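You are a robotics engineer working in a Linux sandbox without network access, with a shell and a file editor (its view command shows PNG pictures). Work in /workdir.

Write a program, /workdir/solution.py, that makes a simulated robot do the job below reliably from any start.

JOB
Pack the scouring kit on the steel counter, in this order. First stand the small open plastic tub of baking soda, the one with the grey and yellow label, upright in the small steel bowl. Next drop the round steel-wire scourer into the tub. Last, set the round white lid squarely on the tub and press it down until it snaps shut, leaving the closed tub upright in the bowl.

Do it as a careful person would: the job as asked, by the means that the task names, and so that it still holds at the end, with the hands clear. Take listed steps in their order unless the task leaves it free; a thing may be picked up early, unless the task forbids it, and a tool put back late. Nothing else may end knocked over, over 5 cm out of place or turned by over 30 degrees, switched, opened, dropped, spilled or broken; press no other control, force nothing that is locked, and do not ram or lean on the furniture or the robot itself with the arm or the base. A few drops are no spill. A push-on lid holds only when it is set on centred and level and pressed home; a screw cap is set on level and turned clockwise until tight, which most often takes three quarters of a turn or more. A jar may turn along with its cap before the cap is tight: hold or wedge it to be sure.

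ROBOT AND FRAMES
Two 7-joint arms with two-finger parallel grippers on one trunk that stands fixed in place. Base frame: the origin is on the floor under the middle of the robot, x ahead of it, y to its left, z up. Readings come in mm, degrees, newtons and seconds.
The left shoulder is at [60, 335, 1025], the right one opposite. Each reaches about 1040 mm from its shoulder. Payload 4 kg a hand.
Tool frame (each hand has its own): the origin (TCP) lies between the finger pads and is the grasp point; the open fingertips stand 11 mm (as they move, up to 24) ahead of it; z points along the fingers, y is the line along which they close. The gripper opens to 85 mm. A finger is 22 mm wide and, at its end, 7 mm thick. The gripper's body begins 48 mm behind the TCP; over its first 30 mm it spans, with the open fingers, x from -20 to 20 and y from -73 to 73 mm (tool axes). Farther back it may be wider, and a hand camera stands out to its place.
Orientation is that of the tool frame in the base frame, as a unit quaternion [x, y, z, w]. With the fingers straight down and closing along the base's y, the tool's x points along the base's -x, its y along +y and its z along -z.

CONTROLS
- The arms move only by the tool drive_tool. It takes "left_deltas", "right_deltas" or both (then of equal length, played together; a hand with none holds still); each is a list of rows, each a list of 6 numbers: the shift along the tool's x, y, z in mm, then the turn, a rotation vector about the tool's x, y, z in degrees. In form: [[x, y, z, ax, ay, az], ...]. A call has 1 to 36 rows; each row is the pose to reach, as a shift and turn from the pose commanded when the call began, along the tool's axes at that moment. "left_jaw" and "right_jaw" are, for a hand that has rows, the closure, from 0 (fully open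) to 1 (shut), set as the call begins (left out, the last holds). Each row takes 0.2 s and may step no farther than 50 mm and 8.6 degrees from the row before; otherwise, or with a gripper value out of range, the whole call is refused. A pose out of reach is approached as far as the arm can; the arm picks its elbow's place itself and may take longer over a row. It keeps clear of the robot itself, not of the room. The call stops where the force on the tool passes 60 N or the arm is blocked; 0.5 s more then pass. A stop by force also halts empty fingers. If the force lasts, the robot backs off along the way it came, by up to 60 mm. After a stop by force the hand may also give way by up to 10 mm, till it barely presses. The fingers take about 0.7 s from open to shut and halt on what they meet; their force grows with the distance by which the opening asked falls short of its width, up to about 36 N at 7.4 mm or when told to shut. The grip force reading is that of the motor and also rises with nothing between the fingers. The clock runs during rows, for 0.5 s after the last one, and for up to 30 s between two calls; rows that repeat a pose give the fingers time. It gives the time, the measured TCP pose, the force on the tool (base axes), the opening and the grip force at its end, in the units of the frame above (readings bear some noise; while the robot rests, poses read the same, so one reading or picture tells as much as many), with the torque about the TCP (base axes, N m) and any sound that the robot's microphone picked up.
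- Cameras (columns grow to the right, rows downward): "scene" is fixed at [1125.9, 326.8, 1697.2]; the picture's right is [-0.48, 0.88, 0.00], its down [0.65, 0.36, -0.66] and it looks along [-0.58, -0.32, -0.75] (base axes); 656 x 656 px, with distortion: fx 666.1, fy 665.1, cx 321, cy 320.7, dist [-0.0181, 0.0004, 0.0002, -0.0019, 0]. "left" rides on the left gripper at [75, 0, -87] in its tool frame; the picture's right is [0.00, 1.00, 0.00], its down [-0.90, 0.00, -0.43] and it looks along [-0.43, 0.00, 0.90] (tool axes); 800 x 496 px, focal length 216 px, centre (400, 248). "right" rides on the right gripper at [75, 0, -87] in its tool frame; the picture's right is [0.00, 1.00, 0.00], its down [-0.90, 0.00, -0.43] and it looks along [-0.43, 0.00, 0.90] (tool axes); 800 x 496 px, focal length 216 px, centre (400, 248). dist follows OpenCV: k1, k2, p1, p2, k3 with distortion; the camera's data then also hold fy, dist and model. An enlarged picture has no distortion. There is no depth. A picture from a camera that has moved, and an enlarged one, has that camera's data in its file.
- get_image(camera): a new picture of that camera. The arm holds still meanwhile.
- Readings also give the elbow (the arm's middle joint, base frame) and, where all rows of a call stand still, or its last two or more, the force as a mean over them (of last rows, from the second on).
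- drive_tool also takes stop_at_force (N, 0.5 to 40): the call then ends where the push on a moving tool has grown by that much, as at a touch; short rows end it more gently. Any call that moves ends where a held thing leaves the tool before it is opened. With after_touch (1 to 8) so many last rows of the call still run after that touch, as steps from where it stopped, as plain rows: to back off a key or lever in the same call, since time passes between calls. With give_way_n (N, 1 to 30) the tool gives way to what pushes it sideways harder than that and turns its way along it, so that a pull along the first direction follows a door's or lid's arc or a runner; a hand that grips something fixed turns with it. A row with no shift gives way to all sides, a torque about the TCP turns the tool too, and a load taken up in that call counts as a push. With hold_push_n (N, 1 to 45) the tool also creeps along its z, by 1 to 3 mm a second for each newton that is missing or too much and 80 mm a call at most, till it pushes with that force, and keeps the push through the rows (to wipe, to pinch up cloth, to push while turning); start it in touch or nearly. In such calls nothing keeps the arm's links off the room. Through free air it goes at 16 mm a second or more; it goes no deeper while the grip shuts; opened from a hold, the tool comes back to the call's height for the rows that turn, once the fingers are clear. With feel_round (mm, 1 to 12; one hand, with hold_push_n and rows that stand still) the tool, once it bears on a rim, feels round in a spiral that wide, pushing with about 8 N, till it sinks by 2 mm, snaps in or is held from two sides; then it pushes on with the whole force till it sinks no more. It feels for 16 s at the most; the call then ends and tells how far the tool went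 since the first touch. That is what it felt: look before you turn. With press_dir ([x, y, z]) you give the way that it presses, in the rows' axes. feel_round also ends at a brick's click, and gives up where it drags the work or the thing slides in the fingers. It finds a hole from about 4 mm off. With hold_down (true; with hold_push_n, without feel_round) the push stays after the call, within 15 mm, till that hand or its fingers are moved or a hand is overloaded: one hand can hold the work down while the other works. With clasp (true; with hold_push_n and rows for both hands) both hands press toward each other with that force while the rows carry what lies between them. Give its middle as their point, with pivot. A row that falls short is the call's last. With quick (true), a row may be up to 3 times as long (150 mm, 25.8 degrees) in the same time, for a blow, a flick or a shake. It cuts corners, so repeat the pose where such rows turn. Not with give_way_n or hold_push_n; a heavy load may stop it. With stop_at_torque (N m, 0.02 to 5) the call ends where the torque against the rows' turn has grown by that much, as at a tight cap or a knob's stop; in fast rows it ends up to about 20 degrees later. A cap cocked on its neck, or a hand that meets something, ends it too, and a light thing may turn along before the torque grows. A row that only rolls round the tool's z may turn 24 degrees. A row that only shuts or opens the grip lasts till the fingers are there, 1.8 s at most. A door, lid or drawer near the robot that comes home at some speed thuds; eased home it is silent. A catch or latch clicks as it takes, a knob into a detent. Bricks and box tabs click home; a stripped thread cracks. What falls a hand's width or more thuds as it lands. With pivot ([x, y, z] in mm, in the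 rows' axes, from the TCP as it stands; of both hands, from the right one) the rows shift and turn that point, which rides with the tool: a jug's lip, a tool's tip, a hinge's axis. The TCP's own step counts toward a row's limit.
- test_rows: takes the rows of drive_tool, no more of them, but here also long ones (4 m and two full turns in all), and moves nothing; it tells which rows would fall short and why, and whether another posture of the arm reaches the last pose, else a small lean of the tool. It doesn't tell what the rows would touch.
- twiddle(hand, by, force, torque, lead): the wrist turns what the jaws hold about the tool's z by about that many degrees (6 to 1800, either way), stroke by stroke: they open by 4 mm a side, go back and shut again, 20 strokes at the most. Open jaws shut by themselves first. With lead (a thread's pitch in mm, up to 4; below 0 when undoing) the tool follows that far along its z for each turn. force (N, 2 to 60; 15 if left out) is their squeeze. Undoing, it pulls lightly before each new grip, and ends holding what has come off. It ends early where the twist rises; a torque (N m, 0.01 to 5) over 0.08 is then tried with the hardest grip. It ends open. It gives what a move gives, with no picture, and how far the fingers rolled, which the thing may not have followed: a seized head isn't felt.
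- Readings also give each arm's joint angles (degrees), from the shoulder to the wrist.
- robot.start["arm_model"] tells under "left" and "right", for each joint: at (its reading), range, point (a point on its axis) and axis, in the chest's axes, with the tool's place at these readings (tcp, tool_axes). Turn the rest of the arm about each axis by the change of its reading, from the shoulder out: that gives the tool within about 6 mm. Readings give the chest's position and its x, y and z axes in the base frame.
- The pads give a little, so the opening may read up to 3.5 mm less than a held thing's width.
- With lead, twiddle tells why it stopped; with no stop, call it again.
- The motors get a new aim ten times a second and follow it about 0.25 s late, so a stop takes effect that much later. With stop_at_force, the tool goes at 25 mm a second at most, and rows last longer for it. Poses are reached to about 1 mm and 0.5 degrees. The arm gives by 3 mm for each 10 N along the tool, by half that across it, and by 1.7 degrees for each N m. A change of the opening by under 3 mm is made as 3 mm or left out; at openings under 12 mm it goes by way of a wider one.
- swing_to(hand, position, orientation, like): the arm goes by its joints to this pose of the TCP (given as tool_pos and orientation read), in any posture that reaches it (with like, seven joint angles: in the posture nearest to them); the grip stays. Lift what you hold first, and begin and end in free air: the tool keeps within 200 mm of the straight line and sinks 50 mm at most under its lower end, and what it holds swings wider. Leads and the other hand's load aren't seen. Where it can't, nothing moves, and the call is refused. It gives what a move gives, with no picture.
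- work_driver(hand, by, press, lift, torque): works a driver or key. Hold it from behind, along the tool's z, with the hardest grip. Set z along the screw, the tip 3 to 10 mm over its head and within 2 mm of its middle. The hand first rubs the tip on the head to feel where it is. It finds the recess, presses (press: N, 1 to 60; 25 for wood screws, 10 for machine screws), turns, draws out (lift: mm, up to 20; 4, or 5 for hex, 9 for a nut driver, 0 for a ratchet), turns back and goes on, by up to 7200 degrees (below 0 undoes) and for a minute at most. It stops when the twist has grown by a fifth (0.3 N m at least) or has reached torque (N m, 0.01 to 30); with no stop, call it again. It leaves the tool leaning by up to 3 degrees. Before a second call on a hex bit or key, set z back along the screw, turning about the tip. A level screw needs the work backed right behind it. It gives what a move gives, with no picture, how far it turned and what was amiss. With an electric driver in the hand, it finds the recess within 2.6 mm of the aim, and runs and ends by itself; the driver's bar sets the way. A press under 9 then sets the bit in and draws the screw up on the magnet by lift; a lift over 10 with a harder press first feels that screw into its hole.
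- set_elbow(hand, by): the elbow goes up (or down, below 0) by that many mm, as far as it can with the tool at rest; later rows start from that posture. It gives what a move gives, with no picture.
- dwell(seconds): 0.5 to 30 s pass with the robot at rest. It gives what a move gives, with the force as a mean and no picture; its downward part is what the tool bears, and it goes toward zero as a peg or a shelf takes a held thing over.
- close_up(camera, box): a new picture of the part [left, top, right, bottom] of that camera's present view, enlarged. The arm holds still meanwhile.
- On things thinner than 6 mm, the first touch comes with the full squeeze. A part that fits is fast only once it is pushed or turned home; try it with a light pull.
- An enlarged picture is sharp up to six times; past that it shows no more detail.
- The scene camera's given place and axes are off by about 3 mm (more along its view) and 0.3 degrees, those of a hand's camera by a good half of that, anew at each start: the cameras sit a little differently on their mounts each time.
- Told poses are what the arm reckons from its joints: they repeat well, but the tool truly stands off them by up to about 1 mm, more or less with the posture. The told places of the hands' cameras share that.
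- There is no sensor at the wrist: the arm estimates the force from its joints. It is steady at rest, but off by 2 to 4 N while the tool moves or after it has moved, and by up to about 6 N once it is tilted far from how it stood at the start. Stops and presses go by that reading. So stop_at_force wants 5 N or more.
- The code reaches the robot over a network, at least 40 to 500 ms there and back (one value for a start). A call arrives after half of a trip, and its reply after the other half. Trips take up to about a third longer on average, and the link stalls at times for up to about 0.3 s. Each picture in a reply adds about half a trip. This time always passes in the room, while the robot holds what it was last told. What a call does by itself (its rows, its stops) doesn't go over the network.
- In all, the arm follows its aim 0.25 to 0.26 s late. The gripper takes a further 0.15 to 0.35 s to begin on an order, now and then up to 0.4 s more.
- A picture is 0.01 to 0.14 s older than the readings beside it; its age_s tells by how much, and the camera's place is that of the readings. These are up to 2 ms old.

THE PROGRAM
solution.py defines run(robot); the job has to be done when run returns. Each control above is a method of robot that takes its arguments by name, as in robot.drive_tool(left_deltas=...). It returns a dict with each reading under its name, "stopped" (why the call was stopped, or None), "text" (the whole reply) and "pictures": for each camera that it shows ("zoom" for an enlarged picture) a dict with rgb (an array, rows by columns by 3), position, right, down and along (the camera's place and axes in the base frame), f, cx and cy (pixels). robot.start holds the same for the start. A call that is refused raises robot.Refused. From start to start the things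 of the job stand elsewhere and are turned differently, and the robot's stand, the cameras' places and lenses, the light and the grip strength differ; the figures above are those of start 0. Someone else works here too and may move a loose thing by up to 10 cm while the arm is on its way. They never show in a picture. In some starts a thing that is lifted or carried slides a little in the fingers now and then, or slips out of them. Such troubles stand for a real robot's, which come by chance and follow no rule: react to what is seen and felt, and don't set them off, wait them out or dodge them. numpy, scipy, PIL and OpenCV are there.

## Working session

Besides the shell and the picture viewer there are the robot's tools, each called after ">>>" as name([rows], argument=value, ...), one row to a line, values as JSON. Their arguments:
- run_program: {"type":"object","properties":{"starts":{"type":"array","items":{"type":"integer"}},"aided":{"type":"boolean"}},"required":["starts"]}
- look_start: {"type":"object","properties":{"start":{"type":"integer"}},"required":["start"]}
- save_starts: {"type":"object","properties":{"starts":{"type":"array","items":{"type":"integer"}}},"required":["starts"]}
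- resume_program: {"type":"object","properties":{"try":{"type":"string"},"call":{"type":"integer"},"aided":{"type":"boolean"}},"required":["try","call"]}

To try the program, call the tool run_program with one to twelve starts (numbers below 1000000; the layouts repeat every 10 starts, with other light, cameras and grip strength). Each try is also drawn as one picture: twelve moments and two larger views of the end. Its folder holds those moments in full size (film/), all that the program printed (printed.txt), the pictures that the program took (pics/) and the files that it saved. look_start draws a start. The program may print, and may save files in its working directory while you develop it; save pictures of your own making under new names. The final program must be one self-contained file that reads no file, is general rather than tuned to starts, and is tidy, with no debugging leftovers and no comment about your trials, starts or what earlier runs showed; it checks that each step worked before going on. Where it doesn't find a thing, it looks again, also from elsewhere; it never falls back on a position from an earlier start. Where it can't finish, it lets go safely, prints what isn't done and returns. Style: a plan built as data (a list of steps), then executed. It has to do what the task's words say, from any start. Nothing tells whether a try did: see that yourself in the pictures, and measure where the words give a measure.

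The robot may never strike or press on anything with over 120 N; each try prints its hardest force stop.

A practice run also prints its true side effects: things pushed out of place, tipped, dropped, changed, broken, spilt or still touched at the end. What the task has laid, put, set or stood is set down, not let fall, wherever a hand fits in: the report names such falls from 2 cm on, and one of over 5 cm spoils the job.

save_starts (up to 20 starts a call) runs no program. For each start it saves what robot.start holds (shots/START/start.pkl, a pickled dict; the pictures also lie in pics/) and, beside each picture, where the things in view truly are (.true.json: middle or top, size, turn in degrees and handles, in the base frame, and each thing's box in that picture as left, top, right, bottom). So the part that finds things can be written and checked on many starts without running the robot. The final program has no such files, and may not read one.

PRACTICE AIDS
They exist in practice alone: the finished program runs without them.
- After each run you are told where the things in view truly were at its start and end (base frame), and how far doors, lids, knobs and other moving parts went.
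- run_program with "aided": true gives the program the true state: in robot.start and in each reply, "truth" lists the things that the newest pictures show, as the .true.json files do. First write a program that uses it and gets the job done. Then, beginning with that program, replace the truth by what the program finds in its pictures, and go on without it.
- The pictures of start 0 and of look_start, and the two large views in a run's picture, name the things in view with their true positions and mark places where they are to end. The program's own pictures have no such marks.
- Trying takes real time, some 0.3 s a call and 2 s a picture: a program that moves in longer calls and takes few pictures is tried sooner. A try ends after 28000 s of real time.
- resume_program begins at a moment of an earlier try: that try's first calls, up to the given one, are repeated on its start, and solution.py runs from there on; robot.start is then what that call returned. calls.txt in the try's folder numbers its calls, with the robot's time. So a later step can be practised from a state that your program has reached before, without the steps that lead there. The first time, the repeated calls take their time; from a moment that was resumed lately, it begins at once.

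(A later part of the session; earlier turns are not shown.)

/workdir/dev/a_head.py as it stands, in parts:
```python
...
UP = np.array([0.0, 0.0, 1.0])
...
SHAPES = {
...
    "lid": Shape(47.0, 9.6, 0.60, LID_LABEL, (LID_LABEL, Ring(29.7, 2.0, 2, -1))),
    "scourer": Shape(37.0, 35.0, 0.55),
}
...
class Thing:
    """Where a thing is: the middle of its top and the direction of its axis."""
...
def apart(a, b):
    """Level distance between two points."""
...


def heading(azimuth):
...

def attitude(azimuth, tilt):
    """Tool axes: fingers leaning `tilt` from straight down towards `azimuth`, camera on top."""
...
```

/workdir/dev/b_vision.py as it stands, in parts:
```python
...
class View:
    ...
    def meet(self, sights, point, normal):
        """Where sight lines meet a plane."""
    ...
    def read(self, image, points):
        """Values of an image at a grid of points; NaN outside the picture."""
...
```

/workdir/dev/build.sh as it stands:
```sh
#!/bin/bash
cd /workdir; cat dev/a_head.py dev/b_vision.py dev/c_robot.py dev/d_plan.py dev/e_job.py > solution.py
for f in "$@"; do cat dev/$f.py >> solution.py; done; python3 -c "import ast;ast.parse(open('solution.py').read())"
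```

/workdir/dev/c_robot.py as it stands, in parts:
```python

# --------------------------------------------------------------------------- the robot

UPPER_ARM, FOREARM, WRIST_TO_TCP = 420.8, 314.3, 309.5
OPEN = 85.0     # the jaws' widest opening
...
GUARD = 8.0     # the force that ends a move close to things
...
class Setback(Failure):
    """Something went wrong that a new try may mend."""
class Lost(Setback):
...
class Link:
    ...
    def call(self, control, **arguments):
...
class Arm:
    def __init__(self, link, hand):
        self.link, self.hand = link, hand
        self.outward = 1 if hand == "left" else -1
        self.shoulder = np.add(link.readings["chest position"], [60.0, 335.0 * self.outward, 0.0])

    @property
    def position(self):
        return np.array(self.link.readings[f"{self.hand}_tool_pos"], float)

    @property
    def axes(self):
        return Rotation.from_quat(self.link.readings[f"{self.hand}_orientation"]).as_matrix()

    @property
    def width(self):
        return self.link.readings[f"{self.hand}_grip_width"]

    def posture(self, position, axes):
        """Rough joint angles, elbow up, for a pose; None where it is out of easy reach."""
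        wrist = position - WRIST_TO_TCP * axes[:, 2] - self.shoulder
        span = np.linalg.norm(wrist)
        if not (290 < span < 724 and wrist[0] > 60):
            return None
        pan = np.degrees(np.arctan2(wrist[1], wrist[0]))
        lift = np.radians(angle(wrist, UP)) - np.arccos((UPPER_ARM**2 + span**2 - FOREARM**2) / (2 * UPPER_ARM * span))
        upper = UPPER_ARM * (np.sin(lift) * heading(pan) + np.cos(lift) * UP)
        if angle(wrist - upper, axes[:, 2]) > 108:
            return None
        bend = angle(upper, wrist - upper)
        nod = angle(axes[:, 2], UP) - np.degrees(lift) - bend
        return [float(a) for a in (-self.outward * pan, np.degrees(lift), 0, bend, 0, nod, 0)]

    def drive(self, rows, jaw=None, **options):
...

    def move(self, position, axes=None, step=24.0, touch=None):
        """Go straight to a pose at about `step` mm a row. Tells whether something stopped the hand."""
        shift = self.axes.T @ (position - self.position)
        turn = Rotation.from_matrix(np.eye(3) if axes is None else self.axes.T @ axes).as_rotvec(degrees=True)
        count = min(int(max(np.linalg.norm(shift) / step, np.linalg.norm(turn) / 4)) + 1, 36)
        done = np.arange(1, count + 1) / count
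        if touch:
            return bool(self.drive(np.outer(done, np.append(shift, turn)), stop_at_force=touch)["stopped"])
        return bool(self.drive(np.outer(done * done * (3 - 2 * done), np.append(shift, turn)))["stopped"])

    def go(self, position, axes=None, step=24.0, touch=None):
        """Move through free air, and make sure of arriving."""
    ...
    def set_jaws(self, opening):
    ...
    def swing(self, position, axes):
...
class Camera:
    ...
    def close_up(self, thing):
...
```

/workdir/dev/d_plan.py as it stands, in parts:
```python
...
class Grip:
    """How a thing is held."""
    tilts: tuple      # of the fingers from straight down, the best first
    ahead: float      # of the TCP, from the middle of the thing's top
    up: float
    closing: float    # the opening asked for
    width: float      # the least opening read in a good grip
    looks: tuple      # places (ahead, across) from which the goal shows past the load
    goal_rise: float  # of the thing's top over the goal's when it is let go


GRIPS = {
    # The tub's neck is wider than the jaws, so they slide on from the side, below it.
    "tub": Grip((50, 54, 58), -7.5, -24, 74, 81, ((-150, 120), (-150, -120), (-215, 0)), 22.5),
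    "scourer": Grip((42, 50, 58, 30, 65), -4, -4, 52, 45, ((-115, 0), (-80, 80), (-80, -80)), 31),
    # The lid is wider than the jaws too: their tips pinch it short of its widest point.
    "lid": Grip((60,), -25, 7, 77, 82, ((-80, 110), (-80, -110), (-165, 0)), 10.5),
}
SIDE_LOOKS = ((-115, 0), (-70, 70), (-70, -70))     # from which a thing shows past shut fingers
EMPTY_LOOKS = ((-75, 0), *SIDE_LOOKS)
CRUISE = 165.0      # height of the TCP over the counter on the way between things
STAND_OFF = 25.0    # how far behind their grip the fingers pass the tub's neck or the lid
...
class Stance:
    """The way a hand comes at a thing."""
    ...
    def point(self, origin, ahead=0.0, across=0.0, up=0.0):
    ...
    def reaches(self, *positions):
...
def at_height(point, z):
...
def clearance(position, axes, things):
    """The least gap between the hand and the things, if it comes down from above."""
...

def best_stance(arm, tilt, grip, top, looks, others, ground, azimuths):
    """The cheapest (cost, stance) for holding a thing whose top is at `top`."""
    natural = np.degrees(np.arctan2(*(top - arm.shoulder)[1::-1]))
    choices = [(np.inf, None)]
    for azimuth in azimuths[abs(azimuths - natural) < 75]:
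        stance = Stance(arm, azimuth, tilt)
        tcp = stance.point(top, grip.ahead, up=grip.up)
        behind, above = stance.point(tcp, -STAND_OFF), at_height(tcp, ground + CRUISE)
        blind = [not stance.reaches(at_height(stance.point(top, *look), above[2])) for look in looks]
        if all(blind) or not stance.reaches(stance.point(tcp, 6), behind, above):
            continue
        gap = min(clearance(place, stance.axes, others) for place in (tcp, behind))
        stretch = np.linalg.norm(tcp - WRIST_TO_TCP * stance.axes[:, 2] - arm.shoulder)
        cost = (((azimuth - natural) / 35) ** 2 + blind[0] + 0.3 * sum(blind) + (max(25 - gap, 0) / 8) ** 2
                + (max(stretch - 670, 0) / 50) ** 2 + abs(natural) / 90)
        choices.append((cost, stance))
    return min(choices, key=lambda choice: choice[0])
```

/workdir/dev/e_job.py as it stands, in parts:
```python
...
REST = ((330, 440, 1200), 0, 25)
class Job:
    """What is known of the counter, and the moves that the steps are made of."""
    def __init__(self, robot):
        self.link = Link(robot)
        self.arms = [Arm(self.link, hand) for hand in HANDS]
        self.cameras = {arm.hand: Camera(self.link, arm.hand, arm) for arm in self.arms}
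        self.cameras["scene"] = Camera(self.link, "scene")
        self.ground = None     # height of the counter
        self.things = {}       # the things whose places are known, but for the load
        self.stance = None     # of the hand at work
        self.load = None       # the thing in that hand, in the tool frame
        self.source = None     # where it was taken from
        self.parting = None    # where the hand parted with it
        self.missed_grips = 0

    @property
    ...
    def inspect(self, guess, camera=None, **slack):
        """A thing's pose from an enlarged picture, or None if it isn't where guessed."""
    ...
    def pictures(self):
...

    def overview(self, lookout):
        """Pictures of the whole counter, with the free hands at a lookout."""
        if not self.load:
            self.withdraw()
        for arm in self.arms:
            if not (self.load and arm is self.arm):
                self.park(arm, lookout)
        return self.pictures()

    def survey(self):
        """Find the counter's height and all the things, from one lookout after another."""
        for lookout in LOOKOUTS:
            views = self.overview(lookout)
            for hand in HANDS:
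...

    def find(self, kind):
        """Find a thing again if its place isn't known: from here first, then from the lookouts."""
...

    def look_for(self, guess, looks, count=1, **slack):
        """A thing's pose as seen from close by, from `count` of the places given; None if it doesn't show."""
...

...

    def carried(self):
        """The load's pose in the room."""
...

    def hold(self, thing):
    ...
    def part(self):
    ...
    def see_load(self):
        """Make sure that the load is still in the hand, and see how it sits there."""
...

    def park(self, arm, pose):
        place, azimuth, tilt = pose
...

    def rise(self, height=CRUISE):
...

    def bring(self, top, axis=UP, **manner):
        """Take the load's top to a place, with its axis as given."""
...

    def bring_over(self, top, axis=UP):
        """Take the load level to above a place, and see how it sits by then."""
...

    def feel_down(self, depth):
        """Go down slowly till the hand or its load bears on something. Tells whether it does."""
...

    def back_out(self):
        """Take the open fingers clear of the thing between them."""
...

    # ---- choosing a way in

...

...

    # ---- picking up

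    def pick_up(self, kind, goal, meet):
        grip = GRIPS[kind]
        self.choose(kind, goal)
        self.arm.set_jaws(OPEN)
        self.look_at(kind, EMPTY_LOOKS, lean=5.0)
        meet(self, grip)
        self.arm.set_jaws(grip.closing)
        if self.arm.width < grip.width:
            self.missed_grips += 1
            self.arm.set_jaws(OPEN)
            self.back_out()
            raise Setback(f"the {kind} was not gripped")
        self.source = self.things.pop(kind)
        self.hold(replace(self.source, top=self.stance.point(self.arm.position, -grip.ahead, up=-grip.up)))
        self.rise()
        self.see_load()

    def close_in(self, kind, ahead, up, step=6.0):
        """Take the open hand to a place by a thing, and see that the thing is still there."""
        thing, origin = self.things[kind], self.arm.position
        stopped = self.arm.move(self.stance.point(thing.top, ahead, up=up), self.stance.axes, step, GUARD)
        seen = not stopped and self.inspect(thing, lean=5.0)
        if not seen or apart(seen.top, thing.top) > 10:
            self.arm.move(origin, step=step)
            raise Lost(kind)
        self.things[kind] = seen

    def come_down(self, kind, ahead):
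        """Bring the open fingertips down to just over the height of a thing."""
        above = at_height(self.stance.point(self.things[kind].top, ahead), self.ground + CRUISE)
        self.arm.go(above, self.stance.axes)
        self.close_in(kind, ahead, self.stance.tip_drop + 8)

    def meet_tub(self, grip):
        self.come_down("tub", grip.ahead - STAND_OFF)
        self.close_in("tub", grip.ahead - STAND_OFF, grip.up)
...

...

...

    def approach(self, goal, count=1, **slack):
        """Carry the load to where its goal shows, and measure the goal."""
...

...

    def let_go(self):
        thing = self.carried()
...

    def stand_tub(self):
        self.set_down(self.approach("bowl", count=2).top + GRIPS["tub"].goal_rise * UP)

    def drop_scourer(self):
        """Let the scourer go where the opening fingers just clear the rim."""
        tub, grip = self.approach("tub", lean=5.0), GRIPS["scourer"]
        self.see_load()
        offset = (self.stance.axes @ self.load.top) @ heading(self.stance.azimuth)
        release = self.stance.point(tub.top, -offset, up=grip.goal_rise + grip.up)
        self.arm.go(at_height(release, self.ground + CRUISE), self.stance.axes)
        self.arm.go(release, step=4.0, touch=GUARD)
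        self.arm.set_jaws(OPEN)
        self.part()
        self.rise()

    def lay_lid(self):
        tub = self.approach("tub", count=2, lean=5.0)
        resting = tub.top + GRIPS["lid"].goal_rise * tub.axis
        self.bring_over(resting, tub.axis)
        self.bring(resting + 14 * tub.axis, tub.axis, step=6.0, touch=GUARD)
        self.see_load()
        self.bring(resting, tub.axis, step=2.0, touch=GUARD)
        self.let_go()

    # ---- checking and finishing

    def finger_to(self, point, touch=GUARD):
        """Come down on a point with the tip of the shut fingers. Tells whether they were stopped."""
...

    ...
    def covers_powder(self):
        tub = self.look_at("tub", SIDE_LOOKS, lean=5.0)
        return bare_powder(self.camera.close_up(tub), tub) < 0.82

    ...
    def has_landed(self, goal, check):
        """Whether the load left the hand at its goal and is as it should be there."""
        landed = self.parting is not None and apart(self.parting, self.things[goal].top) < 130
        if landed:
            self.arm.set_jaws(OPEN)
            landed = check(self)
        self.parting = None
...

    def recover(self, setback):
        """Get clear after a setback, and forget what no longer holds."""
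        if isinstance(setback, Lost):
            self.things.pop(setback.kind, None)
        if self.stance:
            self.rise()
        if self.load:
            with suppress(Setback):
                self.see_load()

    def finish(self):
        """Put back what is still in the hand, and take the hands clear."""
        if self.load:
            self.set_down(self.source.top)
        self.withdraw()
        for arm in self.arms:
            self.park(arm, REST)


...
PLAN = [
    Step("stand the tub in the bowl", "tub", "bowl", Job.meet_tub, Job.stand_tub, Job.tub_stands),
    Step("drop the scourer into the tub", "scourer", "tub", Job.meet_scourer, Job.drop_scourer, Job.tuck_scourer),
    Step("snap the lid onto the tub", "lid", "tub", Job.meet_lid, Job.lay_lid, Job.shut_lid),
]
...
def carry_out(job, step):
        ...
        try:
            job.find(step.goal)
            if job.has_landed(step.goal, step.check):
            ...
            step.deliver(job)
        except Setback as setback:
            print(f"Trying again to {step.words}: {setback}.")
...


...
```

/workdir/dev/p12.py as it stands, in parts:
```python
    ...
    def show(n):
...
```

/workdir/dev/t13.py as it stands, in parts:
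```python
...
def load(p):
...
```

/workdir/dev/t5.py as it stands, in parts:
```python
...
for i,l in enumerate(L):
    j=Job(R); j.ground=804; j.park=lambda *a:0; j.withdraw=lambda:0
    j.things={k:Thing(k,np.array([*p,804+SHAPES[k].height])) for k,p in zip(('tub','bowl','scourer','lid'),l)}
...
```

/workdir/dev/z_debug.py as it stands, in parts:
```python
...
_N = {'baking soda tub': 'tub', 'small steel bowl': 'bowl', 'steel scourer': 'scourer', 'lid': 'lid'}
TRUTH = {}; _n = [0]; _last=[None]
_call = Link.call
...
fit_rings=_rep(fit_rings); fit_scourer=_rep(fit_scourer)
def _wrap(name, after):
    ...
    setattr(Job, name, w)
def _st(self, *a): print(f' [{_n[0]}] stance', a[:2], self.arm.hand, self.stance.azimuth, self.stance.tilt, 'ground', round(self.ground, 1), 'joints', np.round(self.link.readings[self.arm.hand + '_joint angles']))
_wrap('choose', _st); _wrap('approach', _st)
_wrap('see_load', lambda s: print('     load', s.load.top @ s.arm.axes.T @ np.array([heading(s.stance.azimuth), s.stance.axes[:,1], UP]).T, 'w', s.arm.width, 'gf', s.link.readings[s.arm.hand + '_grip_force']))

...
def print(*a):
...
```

```bash
cd /workdir; python3 - <<'EOF'
def sub(s,a,b,new):
    i=s.index(a); j=s.index(b,i) if b else len(s); return s[:i]+new+s[j:]
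c=open('dev/c_robot.py').read()
c=c.replace('''    def move(self, position, axes=None, step=24.0, touch=None):
        """Go straight to a pose at about `step` mm a row. Tells whether something stopped the hand."""
        shift = self.axes.T @ (position - self.position)
        turn = Rotation.from_matrix(np.eye(3) if axes is None else self.axes.T @ axes).as_rotvec(degrees=True)
        count = min(int(max(np.linalg.norm(shift) / step, np.linalg.norm(turn) / 4)) + 1, 36)
        done = np.arange(1, count + 1) / count
        if touch:
            return bool(self.drive(np.outer(done, np.append(shift, turn)), stop_at_force=touch)["stopped"])
        return bool(self.drive(np.outer(done * done * (3 - 2 * done), np.append(shift, turn)))["stopped"])
''','''    def row(self, position, axes=None):
        """The shift and turn from the present pose to another."""
        turn = Rotation.from_matrix(np.eye(3) if axes is None else self.axes.T @ axes)
        return np.append((position - self.position) @ self.axes, turn.as_rotvec(degrees=True))

    def can_follow(self, poses):
        rows = [self.row(*pose).tolist() for pose in poses]
        return "fall short" not in self.link.call("test_rows", **{f"{self.hand}_deltas": rows})["text"]

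    def move(self, position, axes=None, step=24.0, touch=None):
        """Go straight to a pose at about `step` mm a row. Tells whether something stopped the hand."""
        row = self.row(position, axes)
        count = min(int(max(np.linalg.norm(row[:3]) / step, np.linalg.norm(row[3:]) / 4)) + 1, 36)
        done = np.arange(1, count + 1) / count
        if touch:
            return bool(self.drive(np.outer(done, row), stop_at_force=touch)["stopped"])
        return bool(self.drive(np.outer(done * done * (3 - 2 * done), row))["stopped"])
''')
c=c.replace("""f"the {self.hand} hand was stopped: {self.link.readings['stopped']}\"""","""f"the {self.hand} hand was stopped on its way\"""")
c=c.replace("290 < span < 724 and wrist[0] > 60","300 < span < 724 and wrist[0] > 100")
open('dev/c_robot.py','w').write(c)

d=open('dev/d_plan.py').read()
d=d.replace("    looks: tuple      # places (ahead, across) from which the goal shows past the load\n","")
d=d.replace(" ((-150, 120), (-150, -120), (-215, 0)),","").replace(" ((-115, 0), (-80, 80), (-80, -80)),","").replace(" ((-80, 110), (-80, -110), (-165, 0)),","")
d=d.replace("SIDE_LOOKS = ((-115, 0), (-70, 70), (-70, -70))     # from which a thing shows past shut fingers\nEMPTY_LOOKS = ((-75, 0), *SIDE_LOOKS)",
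"""SIDE_LOOKS = ((-115, 0), (-70, 70), (-70, -70))     # (ahead, across) from which a thing shows past shut fingers
LOOKS = ((-75, 0), *SIDE_LOOKS)""")
d=sub(d,'def best_stance(',None,'''def rated_stances(arm, tilt, azimuths, grip, top, others, height):
    """(cost, stance, TCP places) of the ways to hold a thing whose top is at `top`, coming down from `height`."""
    natural = np.degrees(np.arctan2(*(top - arm.shoulder)[1::-1]))
    for azimuth in azimuths[abs(azimuths - natural) < 75]:
        stance = Stance(arm, azimuth, tilt)
        tcp = stance.point(top, grip.ahead, up=grip.up)
        behind = stance.point(tcp, -STAND_OFF)
        look = at_height(stance.point(top, *LOOKS[0]), height)
        places = [look, at_height(behind, height), behind, stance.point(tcp, 8), at_height(tcp, height)]
        blind = [not stance.reaches(at_height(stance.point(top, *look), height)) for look in SIDE_LOOKS]
        if stance.reaches(*places) and not all(blind):
            gap = min(clearance(place, stance.axes, others) for place in (tcp, behind))
            stretch = np.linalg.norm(tcp - WRIST_TO_TCP * stance.axes[:, 2] - arm.shoulder)
            cost = (((azimuth - natural) / 35) ** 2 + abs(natural) / 90 + 0.3 * sum(blind)
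                    + (max(25 - gap, 0) / 8) ** 2 + (max(stretch - 670, 430 - stretch, 0) / 50) ** 2)
            yield cost, stance, places


@dataclass(frozen=True)
class Route:
    """How one hand takes a thing and brings it to its goal."""
    cost: float
    taking: Stance
    giving: Stance
    poses: list       # that the hand passes through


def routes(arms, things, kind, goal, height, twist):
    """All routes that seem in reach, the cheapest first. `twist` turns them a little, for a new try."""
    grip, found = GRIPS[kind], []
    azimuths = np.arange(-101.25, 102, 22.5) + twist
    near_thing = [thing for thing in things.values() if thing.kind != kind]
    near_goal = [thing for thing in near_thing if thing.kind not in ("bowl", "tub")]
    for arm, (rank, tilt) in product(arms, enumerate(grip.tilts)):
        ways_in = rated_stances(arm, tilt, azimuths, grip, things[kind].top, near_thing, height)
        ways_out = rated_stances(arm, tilt, azimuths, grip, things[goal].top + grip.goal_rise * UP, near_goal, height)
        for (cost_in, taking, places_in), (cost_out, giving, places_out) in product(ways_in, ways_out):
            poses = [(places_out[0], giving.axes), *((place, taking.axes) for place in places_in),
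                     *((place, giving.axes) for place in places_out[::-1])]
            cost = cost_in + cost_out + 0.5 * rank + ((taking.azimuth - giving.azimuth) / 70) ** 2
            found.append(Route(cost, taking, giving, poses))
    return sorted(found, key=lambda route: route.cost)
''')
open('dev/d_plan.py','w').write(d)

e=open('dev/e_job.py').read()
e=e.replace("EMPTY_LOOKS","LOOKS")
e=e.replace('''        self.stance = None     # of the hand at work
''','''        self.route = None      # of the hand at work
        self.stance = None     # the route's stance that it is in
''').replace("        self.missed_grips = 0\n","        self.misses = 0        # setbacks that call for another route\n")
e=sub(e,'    def overview(','    def survey(','''    def overview(self, lookout):
        self.park(lookout)
        return self.pictures()

''')
e=sub(e,'    def look_for(','    def carried(','''    def look_for(self, guess, looks, **slack):
        """A thing's pose as seen from close by, from one place after another; None if it doesn't show."""
        places = [at_height(self.stance.point(guess.top, *look), self.cruise) for look in looks]
        for place in filter(self.stance.reaches, places):
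            self.arm.go(place, self.stance.axes)
            seen = self.inspect(guess, **slack)
            if seen:
                self.things[guess.kind] = seen
                return seen
        return None

    def look_at(self, kind, looks):
        """Measure a thing anew that should be about where it was."""
        seen = self.look_for(self.things[kind], looks, lean=0.05 if kind == "bowl" else 5.0)
        if not seen:
            raise Lost(kind)
        return seen

    def see_bowl(self, goal):
        """Make sure that the bowl, and with it the goal, is still under the hand that hides most of it."""
        bowl, ok = self.things["bowl"], False
        for camera in sorted(self.cameras.values(), key=lambda camera: camera is not self.camera):
            seen = fit_rings(camera.close_up(bowl), bowl, reach=8.0)
            if seen.support > 0.28 and apart(seen.top, bowl.top) < 12:
                ok = True
        if not ok:
            raise Lost(goal)

''')
e=e.replace('''    @property
    def camera(self):''','''    @property
    def cruise(self):
        return self.ground + CRUISE

    @property
    def camera(self):''').replace("self.ground + CRUISE), self","self.cruise), self").replace("ahead), self.ground + CRUISE)","ahead), self.cruise)")
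e=sub(e,'    def park(','    def bring(','''    def rise(self, extra=0.0):
        if self.arm.position[2] < self.cruise + extra - 2:
            self.arm.move(at_height(self.arm.position, self.cruise + extra), step=14.0)

    def park(self, pose):
        """Take both empty hands to a pose and its mirror image, the one at work first."""
        place, azimuth, tilt = pose
        if self.stance:
            self.rise(50)
        for arm in sorted(self.arms, key=lambda arm: arm.position[2]):
            position = np.array(place, float) * [1, arm.outward, 1]
            if np.linalg.norm(arm.position - position) > 10:
                arm.swing(position, attitude(azimuth * arm.outward, tilt))
        self.stance = None

''')
e=sub(e,'    # ---- choosing a way in','    def close_in(','''    # ---- picking up

    def choose(self, kind, goal):
        """Settle on the best route that the arm can follow, from where it is or else from rest."""
        def open_to(route):
            return route.taking.arm.can_follow(route.poses)

        choices = routes(self.arms, self.things, kind, goal, self.cruise, 7.5 * (self.misses % 3))
        if not choices:
            raise Setback(f"no hand reaches both the {kind} and the {goal}")
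        self.route = choices[0]
        if not (self.stance and self.arm is self.route.taking.arm and open_to(self.route)):
            self.park(REST)
            self.route = next(filter(open_to, choices[:25]), choices[0])

    def pick_up(self, kind, goal, meet):
        """Measure the goal while the hand is still empty, then take the thing and lift it."""
        grip = GRIPS[kind]
        self.choose(kind, goal)
        self.stance = self.route.giving
        self.arm.set_jaws(OPEN)
        self.look_at(goal, LOOKS)
        self.stance = self.route.taking
        self.look_at(kind, LOOKS)
        meet(self, grip)
        self.arm.set_jaws(grip.closing)
        if self.arm.width < grip.width:
            self.arm.set_jaws(OPEN)
            self.back_out()
            raise Setback(f"the {kind} was not gripped")
        self.source = self.things.pop(kind)
        self.hold(replace(self.source, top=self.stance.point(self.arm.position, -grip.ahead, up=-grip.up)))
        self.rise()
        self.see_load()
        self.stance = self.route.giving

''')
e=sub(e,'    def approach(','    def let_go(','''    def lower(self, top, axis=UP):
        """Carry the load level to above a place, and lower it to a little over it."""
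        self.bring(at_height(top, self.carried().top[2]), axis)
        self.see_load()
        self.bring(top + 14 * axis, axis, step=6.0, touch=GUARD)
        self.see_load()

    def set_down(self, top):
        """Lower the load the last bit, till it stands with its top about at a place, and let go."""
        self.bring(top + 8 * UP, step=3.0, touch=GUARD)
        if not self.feel_down(18):
            raise Setback(f"nothing bears the {self.load.kind}")
        self.let_go()

    def put_back(self):
        if self.load:
            self.stance = self.route.taking
            self.lower(self.source.top)
            self.set_down(self.source.top)

''')
e=sub(e,'    def bring_over(','    def feel_down(','')
e=sub(e,'    def stand_tub(','    # ---- checking','''    def stand_tub(self):
        seated = self.things["bowl"].top + GRIPS["tub"].goal_rise * UP
        self.lower(seated)
        self.see_bowl("bowl")
        self.set_down(seated)

    def drop_scourer(self):
        """Let the scourer go where the opening fingers just clear the rim."""
        grip = GRIPS["scourer"]
        offset = (self.stance.axes @ self.load.top) @ heading(self.stance.azimuth)
        release = self.stance.point(self.things["tub"].top, -offset, up=grip.goal_rise + grip.up)
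        self.arm.go(at_height(release, self.cruise), self.stance.axes)
        self.arm.go(release, step=4.0, touch=GUARD)
        self.see_bowl("tub")
        self.arm.set_jaws(OPEN)
        self.part()
        self.rise()

    def lay_lid(self):
        tub = self.things["tub"]
        resting = tub.top + GRIPS["lid"].goal_rise * tub.axis
        self.lower(resting, tub.axis)
        self.see_bowl("tub")
        self.bring(resting, tub.axis, step=2.0, touch=GUARD)
        self.let_go()

''')
e=e.replace('self.look_at("tub", SIDE_LOOKS, lean=5.0)','self.look_at("tub", SIDE_LOOKS)')
e=e.replace('''        if landed:
            self.arm.set_jaws(OPEN)''','''        if landed:
            self.stance = self.route.giving
            self.arm.set_jaws(OPEN)''')
e=sub(e,'    def recover(','# ------','''    def recover(self, setback):
        """Get clear after a setback, and forget what no longer holds."""
        if self.stance:
            self.rise()
        if self.load:
            with suppress(Setback):
                self.see_load()
        if isinstance(setback, Lost):
            self.things.pop(setback.kind, None)
        else:
            self.misses += 1

    def finish(self):
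        self.put_back()
        self.park(REST)


''')
e=sub(e,'            job.find(step.goal)','        except Setback','''            job.put_back()
            job.find(step.goal)
            if job.has_landed(step.goal, step.check):
                return
            job.find(step.thing)
            job.pick_up(step.thing, step.goal, step.meet)
            step.deliver(job)
''')
open('dev/e_job.py','w').write(e)
z=open('dev/z_debug.py').read()
z=sub(z,"def _st(","_wrap('see_load'","""def _st(self, *a): r=self.route; print(f' [{_n[0]}] route', a[:2], r.taking.arm.hand, r.taking.azimuth, r.giving.azimuth, r.taking.tilt, 'cost', round(r.cost,1), 'ground', round(self.ground, 1))
_wrap('choose', _st)
_cf=Arm.can_follow
def _dcf(self,p):
    r=_cf(self,p)
    if not r: print('unreachable',self.hand,self.link.readings['text'][:120])
    return r
Arm.can_follow=_dcf
_sb=Job.see_bowl
def _dsb(self,g): print('   see_bowl'); _sb(self,g)
Job.see_bowl=_dsb
""")
z=z.replace("TRUTH = {};","TRUTH = {}; _N['tub/cap']='lid';")
open('dev/z_debug.py','w').write(z)
t=open('dev/t5.py').read()
t=sub(t,"    j=Job(R)",None,'''    j=Job(R); th={k:Thing(k,np.array([*p,804+SHAPES[k].height])) for k,p in zip(('tub','bowl','scourer','lid'),l)}
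    o=[]; t=time.time()
    for s in PLAN:
        rs=routes(j.arms,th,s.thing,s.goal,969,0); r=rs[0]; st=r.taking; G=GRIPS[s.thing]
        gap=clearance(st.point(th[s.thing].top,G.ahead,0,G.up),st.axes,[v for k,v in th.items() if k!=s.thing])
        o.append(f'{st.arm.hand[0]} t{st.tilt} az{st.azimuth:.0f}>{r.giving.azimuth:.0f} c{r.cost:.1f} n{len(rs)} gap{gap:.0f}')
        if s.thing=='tub': th['tub']=Thing('tub',th['bowl'].top+22.5*UP)
        else: del th[s.thing]
    print(i,' | '.join(o),round(time.time()-t,1))
''')
open('dev/t5.py','w').write(t)
EOF
python3 dev/t5.py; dev/build.sh z_debug
```

```text
0 r t50 az11>34 c0.6 n118 gap63 | l t42 az-34>-11 c0.6 n231 gap100 | r t60 az34>34 c1.0 n41 gap148 0.4
1 r t50 az34>34 c1.0 n163 gap130 | r t42 az34>34 c1.5 n212 gap366 | r t60 az11>34 c4.3 n42 gap15 0.4
2 l t50 az-11>-11 c0.6 n156 gap39 | l t42 az-56>-11 c1.2 n165 gap393 | r t60 az56>34 c1.1 n43 gap181 0.4
3 l t50 az-34>-11 c0.9 n188 gap35 | r t42 az34>34 c0.7 n277 gap150 | r t60 az34>34 c1.1 n54 gap220 0.5
4 l t50 az-11>-11 c0.4 n102 gap62 | l t50 az-34>-11 c1.1 n51 gap242 | l t60 az-34>-11 c1.4 n42 gap98 0.3
5 l t50 az-34>-34 c0.8 n245 gap73 | r t42 az-11>11 c0.6 n210 gap287 | r t60 az34>34 c0.9 n72 gap106 0.5
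6 r t54 az11>34 c1.6 n20 gap33 | l t42 az-11>-11 c0.7 n237 gap30 | l t60 az-11>-11 c0.6 n62 gap64 0.3
7 l t50 az-34>-11 c0.6 n108 gap96 | r t42 az11>34 c0.8 n100 gap380 | r t60 az56>34 c1.1 n48 gap86 0.3
8 l t50 az-34>-11 c0.6 n161 gap180 | l t42 az-56>-11 c1.2 n149 gap366 | r t60 az56>34 c1.2 n52 gap150 0.4
9 l t50 az-34>-11 c0.6 n45 gap78 | l t42 az-34>-11 c1.0 n41 gap120 | r t60 az34>34 c1.6 n36 gap209 0.3
```

```bash
cd /workdir; ls; ls dev; wc -l dev/*.py; cat dev/build.sh; cat dev/a_head.py
```

```text
dev
m0.png
m1.png
pics
runs
shots
solution.py
start0
v.png
v2.png
a_head.py
b_vision.py
build.sh
c_robot.py
d_plan.py
e_job.py
lab.pkl
mont.py
p1.py
p10.py
p11.py
p12.py
p2.py
p3.py
p4.py
p5.py
p6.py
p7.py
p8.py
p9.py
plib.py
q1.py
q2.py
q3.py
q4.py
qlib.py
t1.py
t10.py
t11.py
t12.py
t13.py
t2.py
t3.py
t4.py
t5.py
t6.py
t7.py
t8.py
t9.py
z_debug.py
  106 dev/a_head.py
  235 dev/b_vision.py
  160 dev/c_robot.py
  112 dev/d_plan.py
  437 dev/e_job.py
   18 dev/mont.py
   16 dev/p1.py
   22 dev/p10.py
   27 dev/p11.py
   15 dev/p12.py
   20 dev/p2.py
   24 dev/p3.py
   47 dev/p4.py
   34 dev/p5.py
   17 dev/p6.py
   23 dev/p7.py
   30 dev/p8.py
   19 dev/p9.py
   52 dev/plib.py
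   22 dev/q1.py
   27 dev/q2.py
   25 dev/q3.py
   10 dev/q4.py
   12 dev/qlib.py
   17 dev/t1.py
   15 dev/t10.py
   17 dev/t11.py
   23 dev/t12.py
   34 dev/t13.py
   19 dev/t2.py
   16 dev/t3.py
   13 dev/t4.py
   14 dev/t5.py
   33 dev/t6.py
   13 dev/t7.py
   22 dev/t8.py
   23 dev/t9.py
   63 dev/z_debug.py
 1832 total
#!/bin/bash
cd /workdir; cat dev/a_head.py dev/b_vision.py dev/c_robot.py dev/d_plan.py dev/e_job.py > solution.py
for f in "$@"; do cat dev/$f.py >> solution.py; done; python3 -c "import ast;ast.parse(open('solution.py').read())"
"""Pack the scouring kit: tub into the bowl, scourer into the tub, lid snapped on.

Lengths are in mm, angles in degrees, all places in the robot's base frame.
"""
from contextlib import suppress
from dataclasses import dataclass, field, replace
from itertools import product

import cv2
import numpy as np
from scipy.ndimage import gaussian_filter1d
from scipy.optimize import least_squares
from scipy.spatial.transform import Rotation

UP = np.array([0.0, 0.0, 1.0])
FLAT = np.array([1.0, 1.0, 0.0])
HANDS = ("left", "right")


# --------------------------------------------------------------------------- the things

@dataclass(frozen=True)
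class Ring:
    """A circle that shows on a thing, `drop` below its top."""
    radius: float
    drop: float
    order: int    # 1: a step, 2: a thin line
    sign: int     # +1: more inside or on the line than around it, -1: less
    shade: str = "bright"


@dataclass(frozen=True)
class Shape:
    radius: float
    height: float
    enough: float          # the support that a fit needs to be believed
    outline: Ring = None   # what shows from afar
    rings: tuple = ()      # what shows in an enlarged picture
    inner: tuple = ()      # what may show deep inside
    blur: float = 0.12     # how ill-defined the rings are


TUB_RIM = Ring(42.3, 0.2, 2, +1)
POWDER = Ring(39.25, 28.5, 1, +1, "tan")
LID_LABEL = Ring(32.0, 2.0, 1, +1)
SHAPES = {
    "tub": Shape(43.0, 85.5, 0.45, TUB_RIM, (TUB_RIM,), (POWDER,)),
    "bowl": Shape(71.5, 69.0, 0.40, Ring(69.0, 1.0, 2, +1), (Ring(67.0, 1.5, 1, -1),), blur=0.3),
    "lid": Shape(47.0, 9.6, 0.60, LID_LABEL, (LID_LABEL, Ring(29.7, 2.0, 2, -1))),
    "scourer": Shape(37.0, 35.0, 0.55),
}


@dataclass
class Thing:
    """Where a thing is: the middle of its top and the direction of its axis."""
    kind: str
    top: np.ndarray
    axis: np.ndarray = field(default_factory=UP.copy)
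    support: float = 0.0

    @property
    def foot(self):
        return self.top - SHAPES[self.kind].height * self.axis

    @property
    def lean(self):
        return angle(self.axis, UP)


# --------------------------------------------------------------------------- geometry

def unit(vector):
    return vector / np.linalg.norm(vector, axis=-1, keepdims=True)


def angle(a, b):
    return float(np.degrees(np.arccos(np.clip(unit(a) @ unit(b), -1, 1))))


def apart(a, b):
    """Level distance between two points."""
    return float(np.linalg.norm((a - b)[:2]))


def heading(azimuth):
    return np.array([np.cos(np.radians(azimuth)), np.sin(np.radians(azimuth)), 0.0])


def attitude(azimuth, tilt):
    """Tool axes: fingers leaning `tilt` from straight down towards `azimuth`, camera on top."""
    sin, cos = np.sin(np.radians(tilt)), np.cos(np.radians(tilt))
    x, z = cos * heading(azimuth) + sin * UP, sin * heading(azimuth) - cos * UP
    return np.column_stack([x, np.cross(z, x), z])


def turn_onto(a, b):
    """The smallest rotation that takes direction a to direction b."""
    return Rotation.align_vectors([b], [a])[0].as_matrix()


def spokes(axis, count):
    """Unit vectors spread evenly round an axis."""
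    phi = np.linspace(0, 2 * np.pi, count, endpoint=False)
    return np.column_stack([np.cos(phi), np.sin(phi), 0 * phi]) @ turn_onto(UP, axis).T
```

```bash
cd /workdir; cat dev/b_vision.py
```

```text
# --------------------------------------------------------------------------- pictures

SPOKES = 120     # directions in which a ring is looked for


class View:
    """A picture with its camera; reads brightness and colour at points of the room."""

    def __init__(self, picture):
        self.eye = np.array(picture["position"], float)
        self.axes = np.array([picture["right"], picture["down"], picture["along"]], float)
        self.focal = np.array([picture["f"], picture.get("fy", picture["f"])], float)
        self.middle = np.array([picture["cx"], picture["cy"]], float)
        self.dist = picture.get("dist", np.zeros(5))
        logs = np.log(picture["rgb"].astype(np.float32) + 12)
        self.size = np.array(logs.shape[1::-1])
        self.bright = logs.mean(axis=2)
        self.tan = (logs[..., 0] + logs[..., 1]) / 2 - logs[..., 2] - abs(logs[..., 0] - logs[..., 1])

    def pixels(self, points):
        local = (points - self.eye) @ self.axes.T
        x, y = np.moveaxis(local[..., :2] / np.maximum(local[..., 2:], 1.0), -1, 0)
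        k1, k2, p1, p2, _ = self.dist
        r2 = np.minimum(x * x + y * y, 4.0)
        radial = 1 + k1 * r2 + k2 * r2 * r2
        bent = np.stack([x * radial + 2 * p1 * x * y + p2 * (r2 + 2 * x * x),
                         y * radial + 2 * p2 * x * y + p1 * (r2 + 2 * y * y)], axis=-1)
        return bent * self.focal + self.middle

    def grain(self, point):
        """The width that a pixel has at a point."""
        return max((point - self.eye) @ self.axes[2], 1.0) / self.focal[0]

    def meet(self, sights, point, normal):
        """Where sight lines meet a plane."""
        return self.eye + sights * ((point - self.eye) @ normal / (sights @ normal))[..., None]

    def read(self, image, points):
        """Values of an image at a grid of points; NaN outside the picture."""
        where = np.clip(self.pixels(points) - 0.5, -9, 9999).astype(np.float32)
        return cv2.remap(image, where, None, cv2.INTER_LINEAR, borderValue=np.nan)


def level_grid(xs, ys, z):
    return np.stack(np.broadcast_arrays(xs[:, None], ys[None, :], z), axis=-1)


def blurred(image, width):
    return cv2.GaussianBlur(image, (0, 0), width)


def filtered(image, kernel):
    return cv2.filter2D(image.astype(np.float32), -1, (kernel / np.abs(kernel).sum()).astype(np.float32))


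def polar(radius, cell):
    """Distance and direction of each cell of a square kernel."""
    steps = np.arange(-int(radius / cell) - 3, int(radius / cell) + 4) * cell
    x, y = np.meshgrid(steps, steps, indexing="ij")
    return np.hypot(x, y), np.arctan2(y, x)


def circle_map(image, radius, cell, bright_inside):
    """For each cell, how well the image's edges follow a circle round it (1 at best)."""
    image = blurred(image, 0.7)
    slope = np.nan_to_num(np.gradient(image, axis=0) + 1j * np.gradient(image, axis=1))
    slope /= np.hypot(abs(slope), 0.015)
    r, phi = polar(radius, cell)
    band = np.exp(-0.5 * ((r - radius) / (0.6 * cell)) ** 2)
    slope, phi = (-slope, phi) if bright_inside else (slope ** 2, 2 * phi)
    return 2 / np.pi * (filtered(slope.real, band * np.cos(phi)) + filtered(slope.imag, band * np.sin(phi)))


def likeness(view, kind, xs, ys, ground):
    """For each place of a grid, how much the view looks as if the thing stood there."""
    shape, cell = SHAPES[kind], xs[1] - xs[0]
    if kind == "scourer":
        image = view.read(view.bright, level_grid(xs, ys, ground + 0.55 * shape.height))
        r, _ = polar(shape.radius + 20, cell)
        rough = np.minimum(np.nan_to_num(np.hypot(*np.gradient(image))), 0.2) / 0.2
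        inner = filtered(rough, (r > 12) & (r < shape.radius - 3))
        outer = filtered(rough, (r > shape.radius + 8) & (r < shape.radius + 20))
        return 0.6 * (inner - outer) + 0.5 * circle_map(-image, shape.radius, cell, True)
    ring = shape.outline
    grid = level_grid(xs, ys, ground + shape.height - ring.drop)
    image = view.read(view.bright, grid)
    score = circle_map(image * ring.sign, ring.radius, cell, ring.order == 1)
    if kind == "tub":
        r, _ = polar(shape.radius, cell)
        tan = np.nan_to_num(view.read(view.tan, grid)) > np.median(view.tan) + 0.15
        score *= 0.4 + np.minimum(3 * filtered(tan, r < shape.radius - 3), 0.6)
    return score


def candidates(views, kind, ground, cell=2.5, count=3):
    """The likeliest places of a thing that stands at the given height, best first."""
    xs, ys = np.arange(250, 1150, cell), np.arange(-750, 750, cell)
    maps = [cv2.dilate(likeness(view, kind, xs, ys, ground), np.ones((3, 3))) for view in views]
    score = blurred(np.sum(np.maximum(maps, 0) ** 2, axis=0), 1.0)
    found = []
    for _ in range(count):
        i, j = np.unravel_index(score.argmax(), score.shape)
        found.append(Thing(kind, np.array([xs[i], ys[j], ground + SHAPES[kind].height]), support=score[i, j]))
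        score[np.hypot(xs[:, None] - xs[i], ys[None, :] - ys[j]) < 25] = 0
    return found


def counter_height(views):
    """Roughly, the height at which the round things line up best in all views."""
    def agreement(z):
        return sum(candidates(views, kind, z, cell=4.0, count=1)[0].support for kind in ("tub", "bowl", "lid"))
    return max(np.arange(690.0, 931.0, 12.0), key=agreement)


def through_mouth(view, thing, sights):
    """Which sight lines pass in through a thing's open top."""
    passes = view.meet(sights, thing.top, thing.axis)
    return np.linalg.norm(passes - thing.top, axis=-1) < SHAPES[thing.kind].radius - 4


def trace(view, thing, ring, reach):
    """Sight lines to the points of a ring that show within `reach` of where it is expected."""
    centre = thing.top - ring.drop * thing.axis
    step = max(0.6 * view.grain(centre), 0.1)
    offsets = np.arange(-int((1.5 * reach + 3) / step), int((1.5 * reach + 3) / step) + 1) * step
    fine = spokes(thing.axis, 5 * SPOKES)
    points = centre + (ring.radius + offsets)[None, :, None] * fine[:, None, :]
    profiles = view.read(getattr(view, ring.shade), points).reshape(SPOKES, 5, -1).mean(axis=1)
    width = max(1.8, np.clip(reach / 4, 0.35, 1.2) / step)
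    response = np.nan_to_num(gaussian_filter1d(profiles, width, order=ring.order, mode="nearest"))
    response = np.maximum(-ring.sign * response * width ** ring.order, 0)
    floor = 0.004 + 2 * np.percentile(response, 60, axis=1, keepdims=True)
    votes = response / (response + 2 * floor)

    shifts = np.linspace(-reach, reach, 2 * int(min(reach / (width * step), 14)) + 3)
    trials = np.array(list(product(shifts, shifts, shifts[abs(shifts) <= reach / 3])))
    phi = (np.arange(SPOKES) + 0.4) * 2 * np.pi / SPOKES
    paths = trials @ np.array([np.cos(phi), np.sin(phi), np.ones(SPOKES)]) / step + len(offsets) // 2
    paths = np.clip(np.round(paths).astype(int), 1, len(offsets) - 2)
    rows = np.arange(SPOKES)
    path = paths[votes[rows, paths].sum(axis=1).argmax()]

    near = abs(np.arange(len(offsets)) - path[:, None]) <= 1.2 * width + (shifts[1] - shifts[0]) / step / 2
    peak = np.clip((response * near).argmax(axis=1), 1, len(offsets) - 2)
    before, at, after = (response[rows, peak + k] for k in (-1, 0, 1))
    good = (at > floor[:, 0]) & (at > before) & (at >= after)
    radii = ring.radius + offsets[peak] + step * (after - before) / np.maximum(2 * (2 * at - before - after), 1e-9)
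    sights = centre + radii[:, None] * fine[2::5] - view.eye
    return sights[good & through_mouth(view, thing, sights)] if ring in SHAPES[thing.kind].inner else sights[good]


def fit_rings(view, guess, reach=12.0, lean=0.05):
    """Refine a round thing's pose, whose place may be off by `reach` and its axis by `lean`."""
    shape = SHAPES[guess.kind]
    start = np.append(guess.top, guess.axis[:2] / guess.axis[2])
    slack = np.array([10.0, np.radians(lean), np.radians(lean)])

    def posed(pose):
        return Thing(guess.kind, pose[:3].copy(), unit(np.append(pose[3:], 1.0)))

    def misses(pose, traces):
        thing, parts = posed(pose), []
        for ring, sights in traces:
            centre = thing.top - ring.drop * thing.axis
            parts.append(np.linalg.norm(view.meet(sights, centre, thing.axis) - centre, axis=1) - ring.radius)
        return np.concatenate(parts) / (shape.blur + 0.5 * view.grain(guess.top))

    def softened(pose, traces):
        miss = misses(pose, traces)
        return np.concatenate([miss / np.sqrt(1 + miss * miss / 2), (pose[2:] - start[2:]) / slack])

    def settled(pose):
        for span, rings in ((reach, shape.rings[:1]), (2.5, shape.rings[:1]), (1.0, shape.rings + shape.inner)):
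            traces = [(ring, trace(view, posed(pose), ring, span + ring.drop * slack[1])) for ring in rings]
            pose = least_squares(softened, pose, x_scale=[1, 1, 1, 0.02, 0.02], args=(traces,)).x
        hits = np.sum(abs(misses(pose, traces[:len(shape.rings)])) < 1.5)
        return replace(posed(pose), support=float(hits / (SPOKES * len(shape.rings))))

    fits = []
    for nearer in (0.0, 0.05, -0.05):
        fits.append(settled(start + np.append(nearer * (view.eye - guess.top), [0, 0])))
        if fits[-1].support > 0.9:
            break
    return max(fits, key=lambda fit: fit.support)


def bare_powder(view, tub):
    """The share of the powder's surface in sight that nothing covers."""
    radii = np.arange(3.0, POWDER.radius - 2)
    points = tub.top - POWDER.drop * tub.axis + radii[:, None, None] * spokes(tub.axis, SPOKES)
    tan = view.read(blurred(view.tan, 1.5), points) > np.median(view.tan) + 0.12
    weights = radii[:, None] * through_mouth(view, tub, points - view.eye)
    return float((tan * weights).sum() / max(weights.sum(), 1.0))


def fit_scourer(view, guess):
    """Centre a guess on the patch of tangled fine lines; support is how much of the scourer that fills."""
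    shape, cell = SHAPES["scourer"], 0.5
    span = np.arange(-75, 75.1, cell)
    grid = level_grid(guess.top[0] + span, guess.top[1] + span, guess.top[2] - 0.45 * shape.height)
    image = np.log(np.exp(view.read(view.bright, grid)) + 40)
    detail = np.nan_to_num(blurred(image, 0.9) - blurred(image, 2.2))
    slope = np.gradient(detail, axis=0) + 1j * np.gradient(detail, axis=1)
    way = slope**2 / (abs(slope) + 1e-6)
    tangle = blurred(abs(slope), 4) - np.hypot(blurred(way.real, 4), blurred(way.imag, 4))
    wiry = np.clip((tangle - 0.005) / 0.004, 0, 1)
    r, _ = polar(shape.radius + 14, cell)
    score = (filtered(wiry, (r > 12) & (r < shape.radius))
             - 0.7 * filtered(wiry, (r > shape.radius + 4) & (r < shape.radius + 14)))
    i, j = np.unravel_index(blurred(score, 6).argmax(), score.shape)
    return Thing("scourer", np.append(grid[i, j, :2], guess.top[2]), support=float(score[i, j]))


def pad_edges():
    """Points (tool frame) on the edges of the open finger pads, and on which side each is brighter."""
    runs = (((-11.0, 42.5, -20.0), (-11.0, 42.5, 5.0), -1),     # lower edge
            ((-6.0, 42.5, 11.0), (7.0, 42.5, 11.0), -1),        # tip
            ((11.0, 44.0, -20.0), (11.0, 44.0, 5.0), +1))       # where the rubber meets the metal
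    points = np.concatenate([np.linspace(start, end, 12) for start, end, _ in runs])
    signs = np.repeat([sign for *_, sign in runs], 12)
    return np.concatenate([points, points * [1, -1, 1]]), np.concatenate([signs, -signs])


def find_mount(view, position, axes):
    """From the open pads, where a hand camera truly sits (tool frame), and how well the pads showed."""
    points, signs = pad_edges()
    shift = np.zeros(3)
    for reach, steps, width in ((9.0, 19, 4.0), (1.5, 13, 2.0), (0.4, 9, 1.5)):
        slope = np.gradient(blurred(view.bright, width), axis=1) * width
        trials = shift + np.array(list(product(np.linspace(-reach, reach, steps), repeat=3)))
        rise = signs * np.nan_to_num(view.read(slope, position + (points - trials[:, None]) @ axes.T))
        scores = (rise / (abs(rise) + 0.08)).mean(axis=1)
        shift = trials[scores.argmax()]
    return (view.eye - position) @ axes + shift, scores.max()
```

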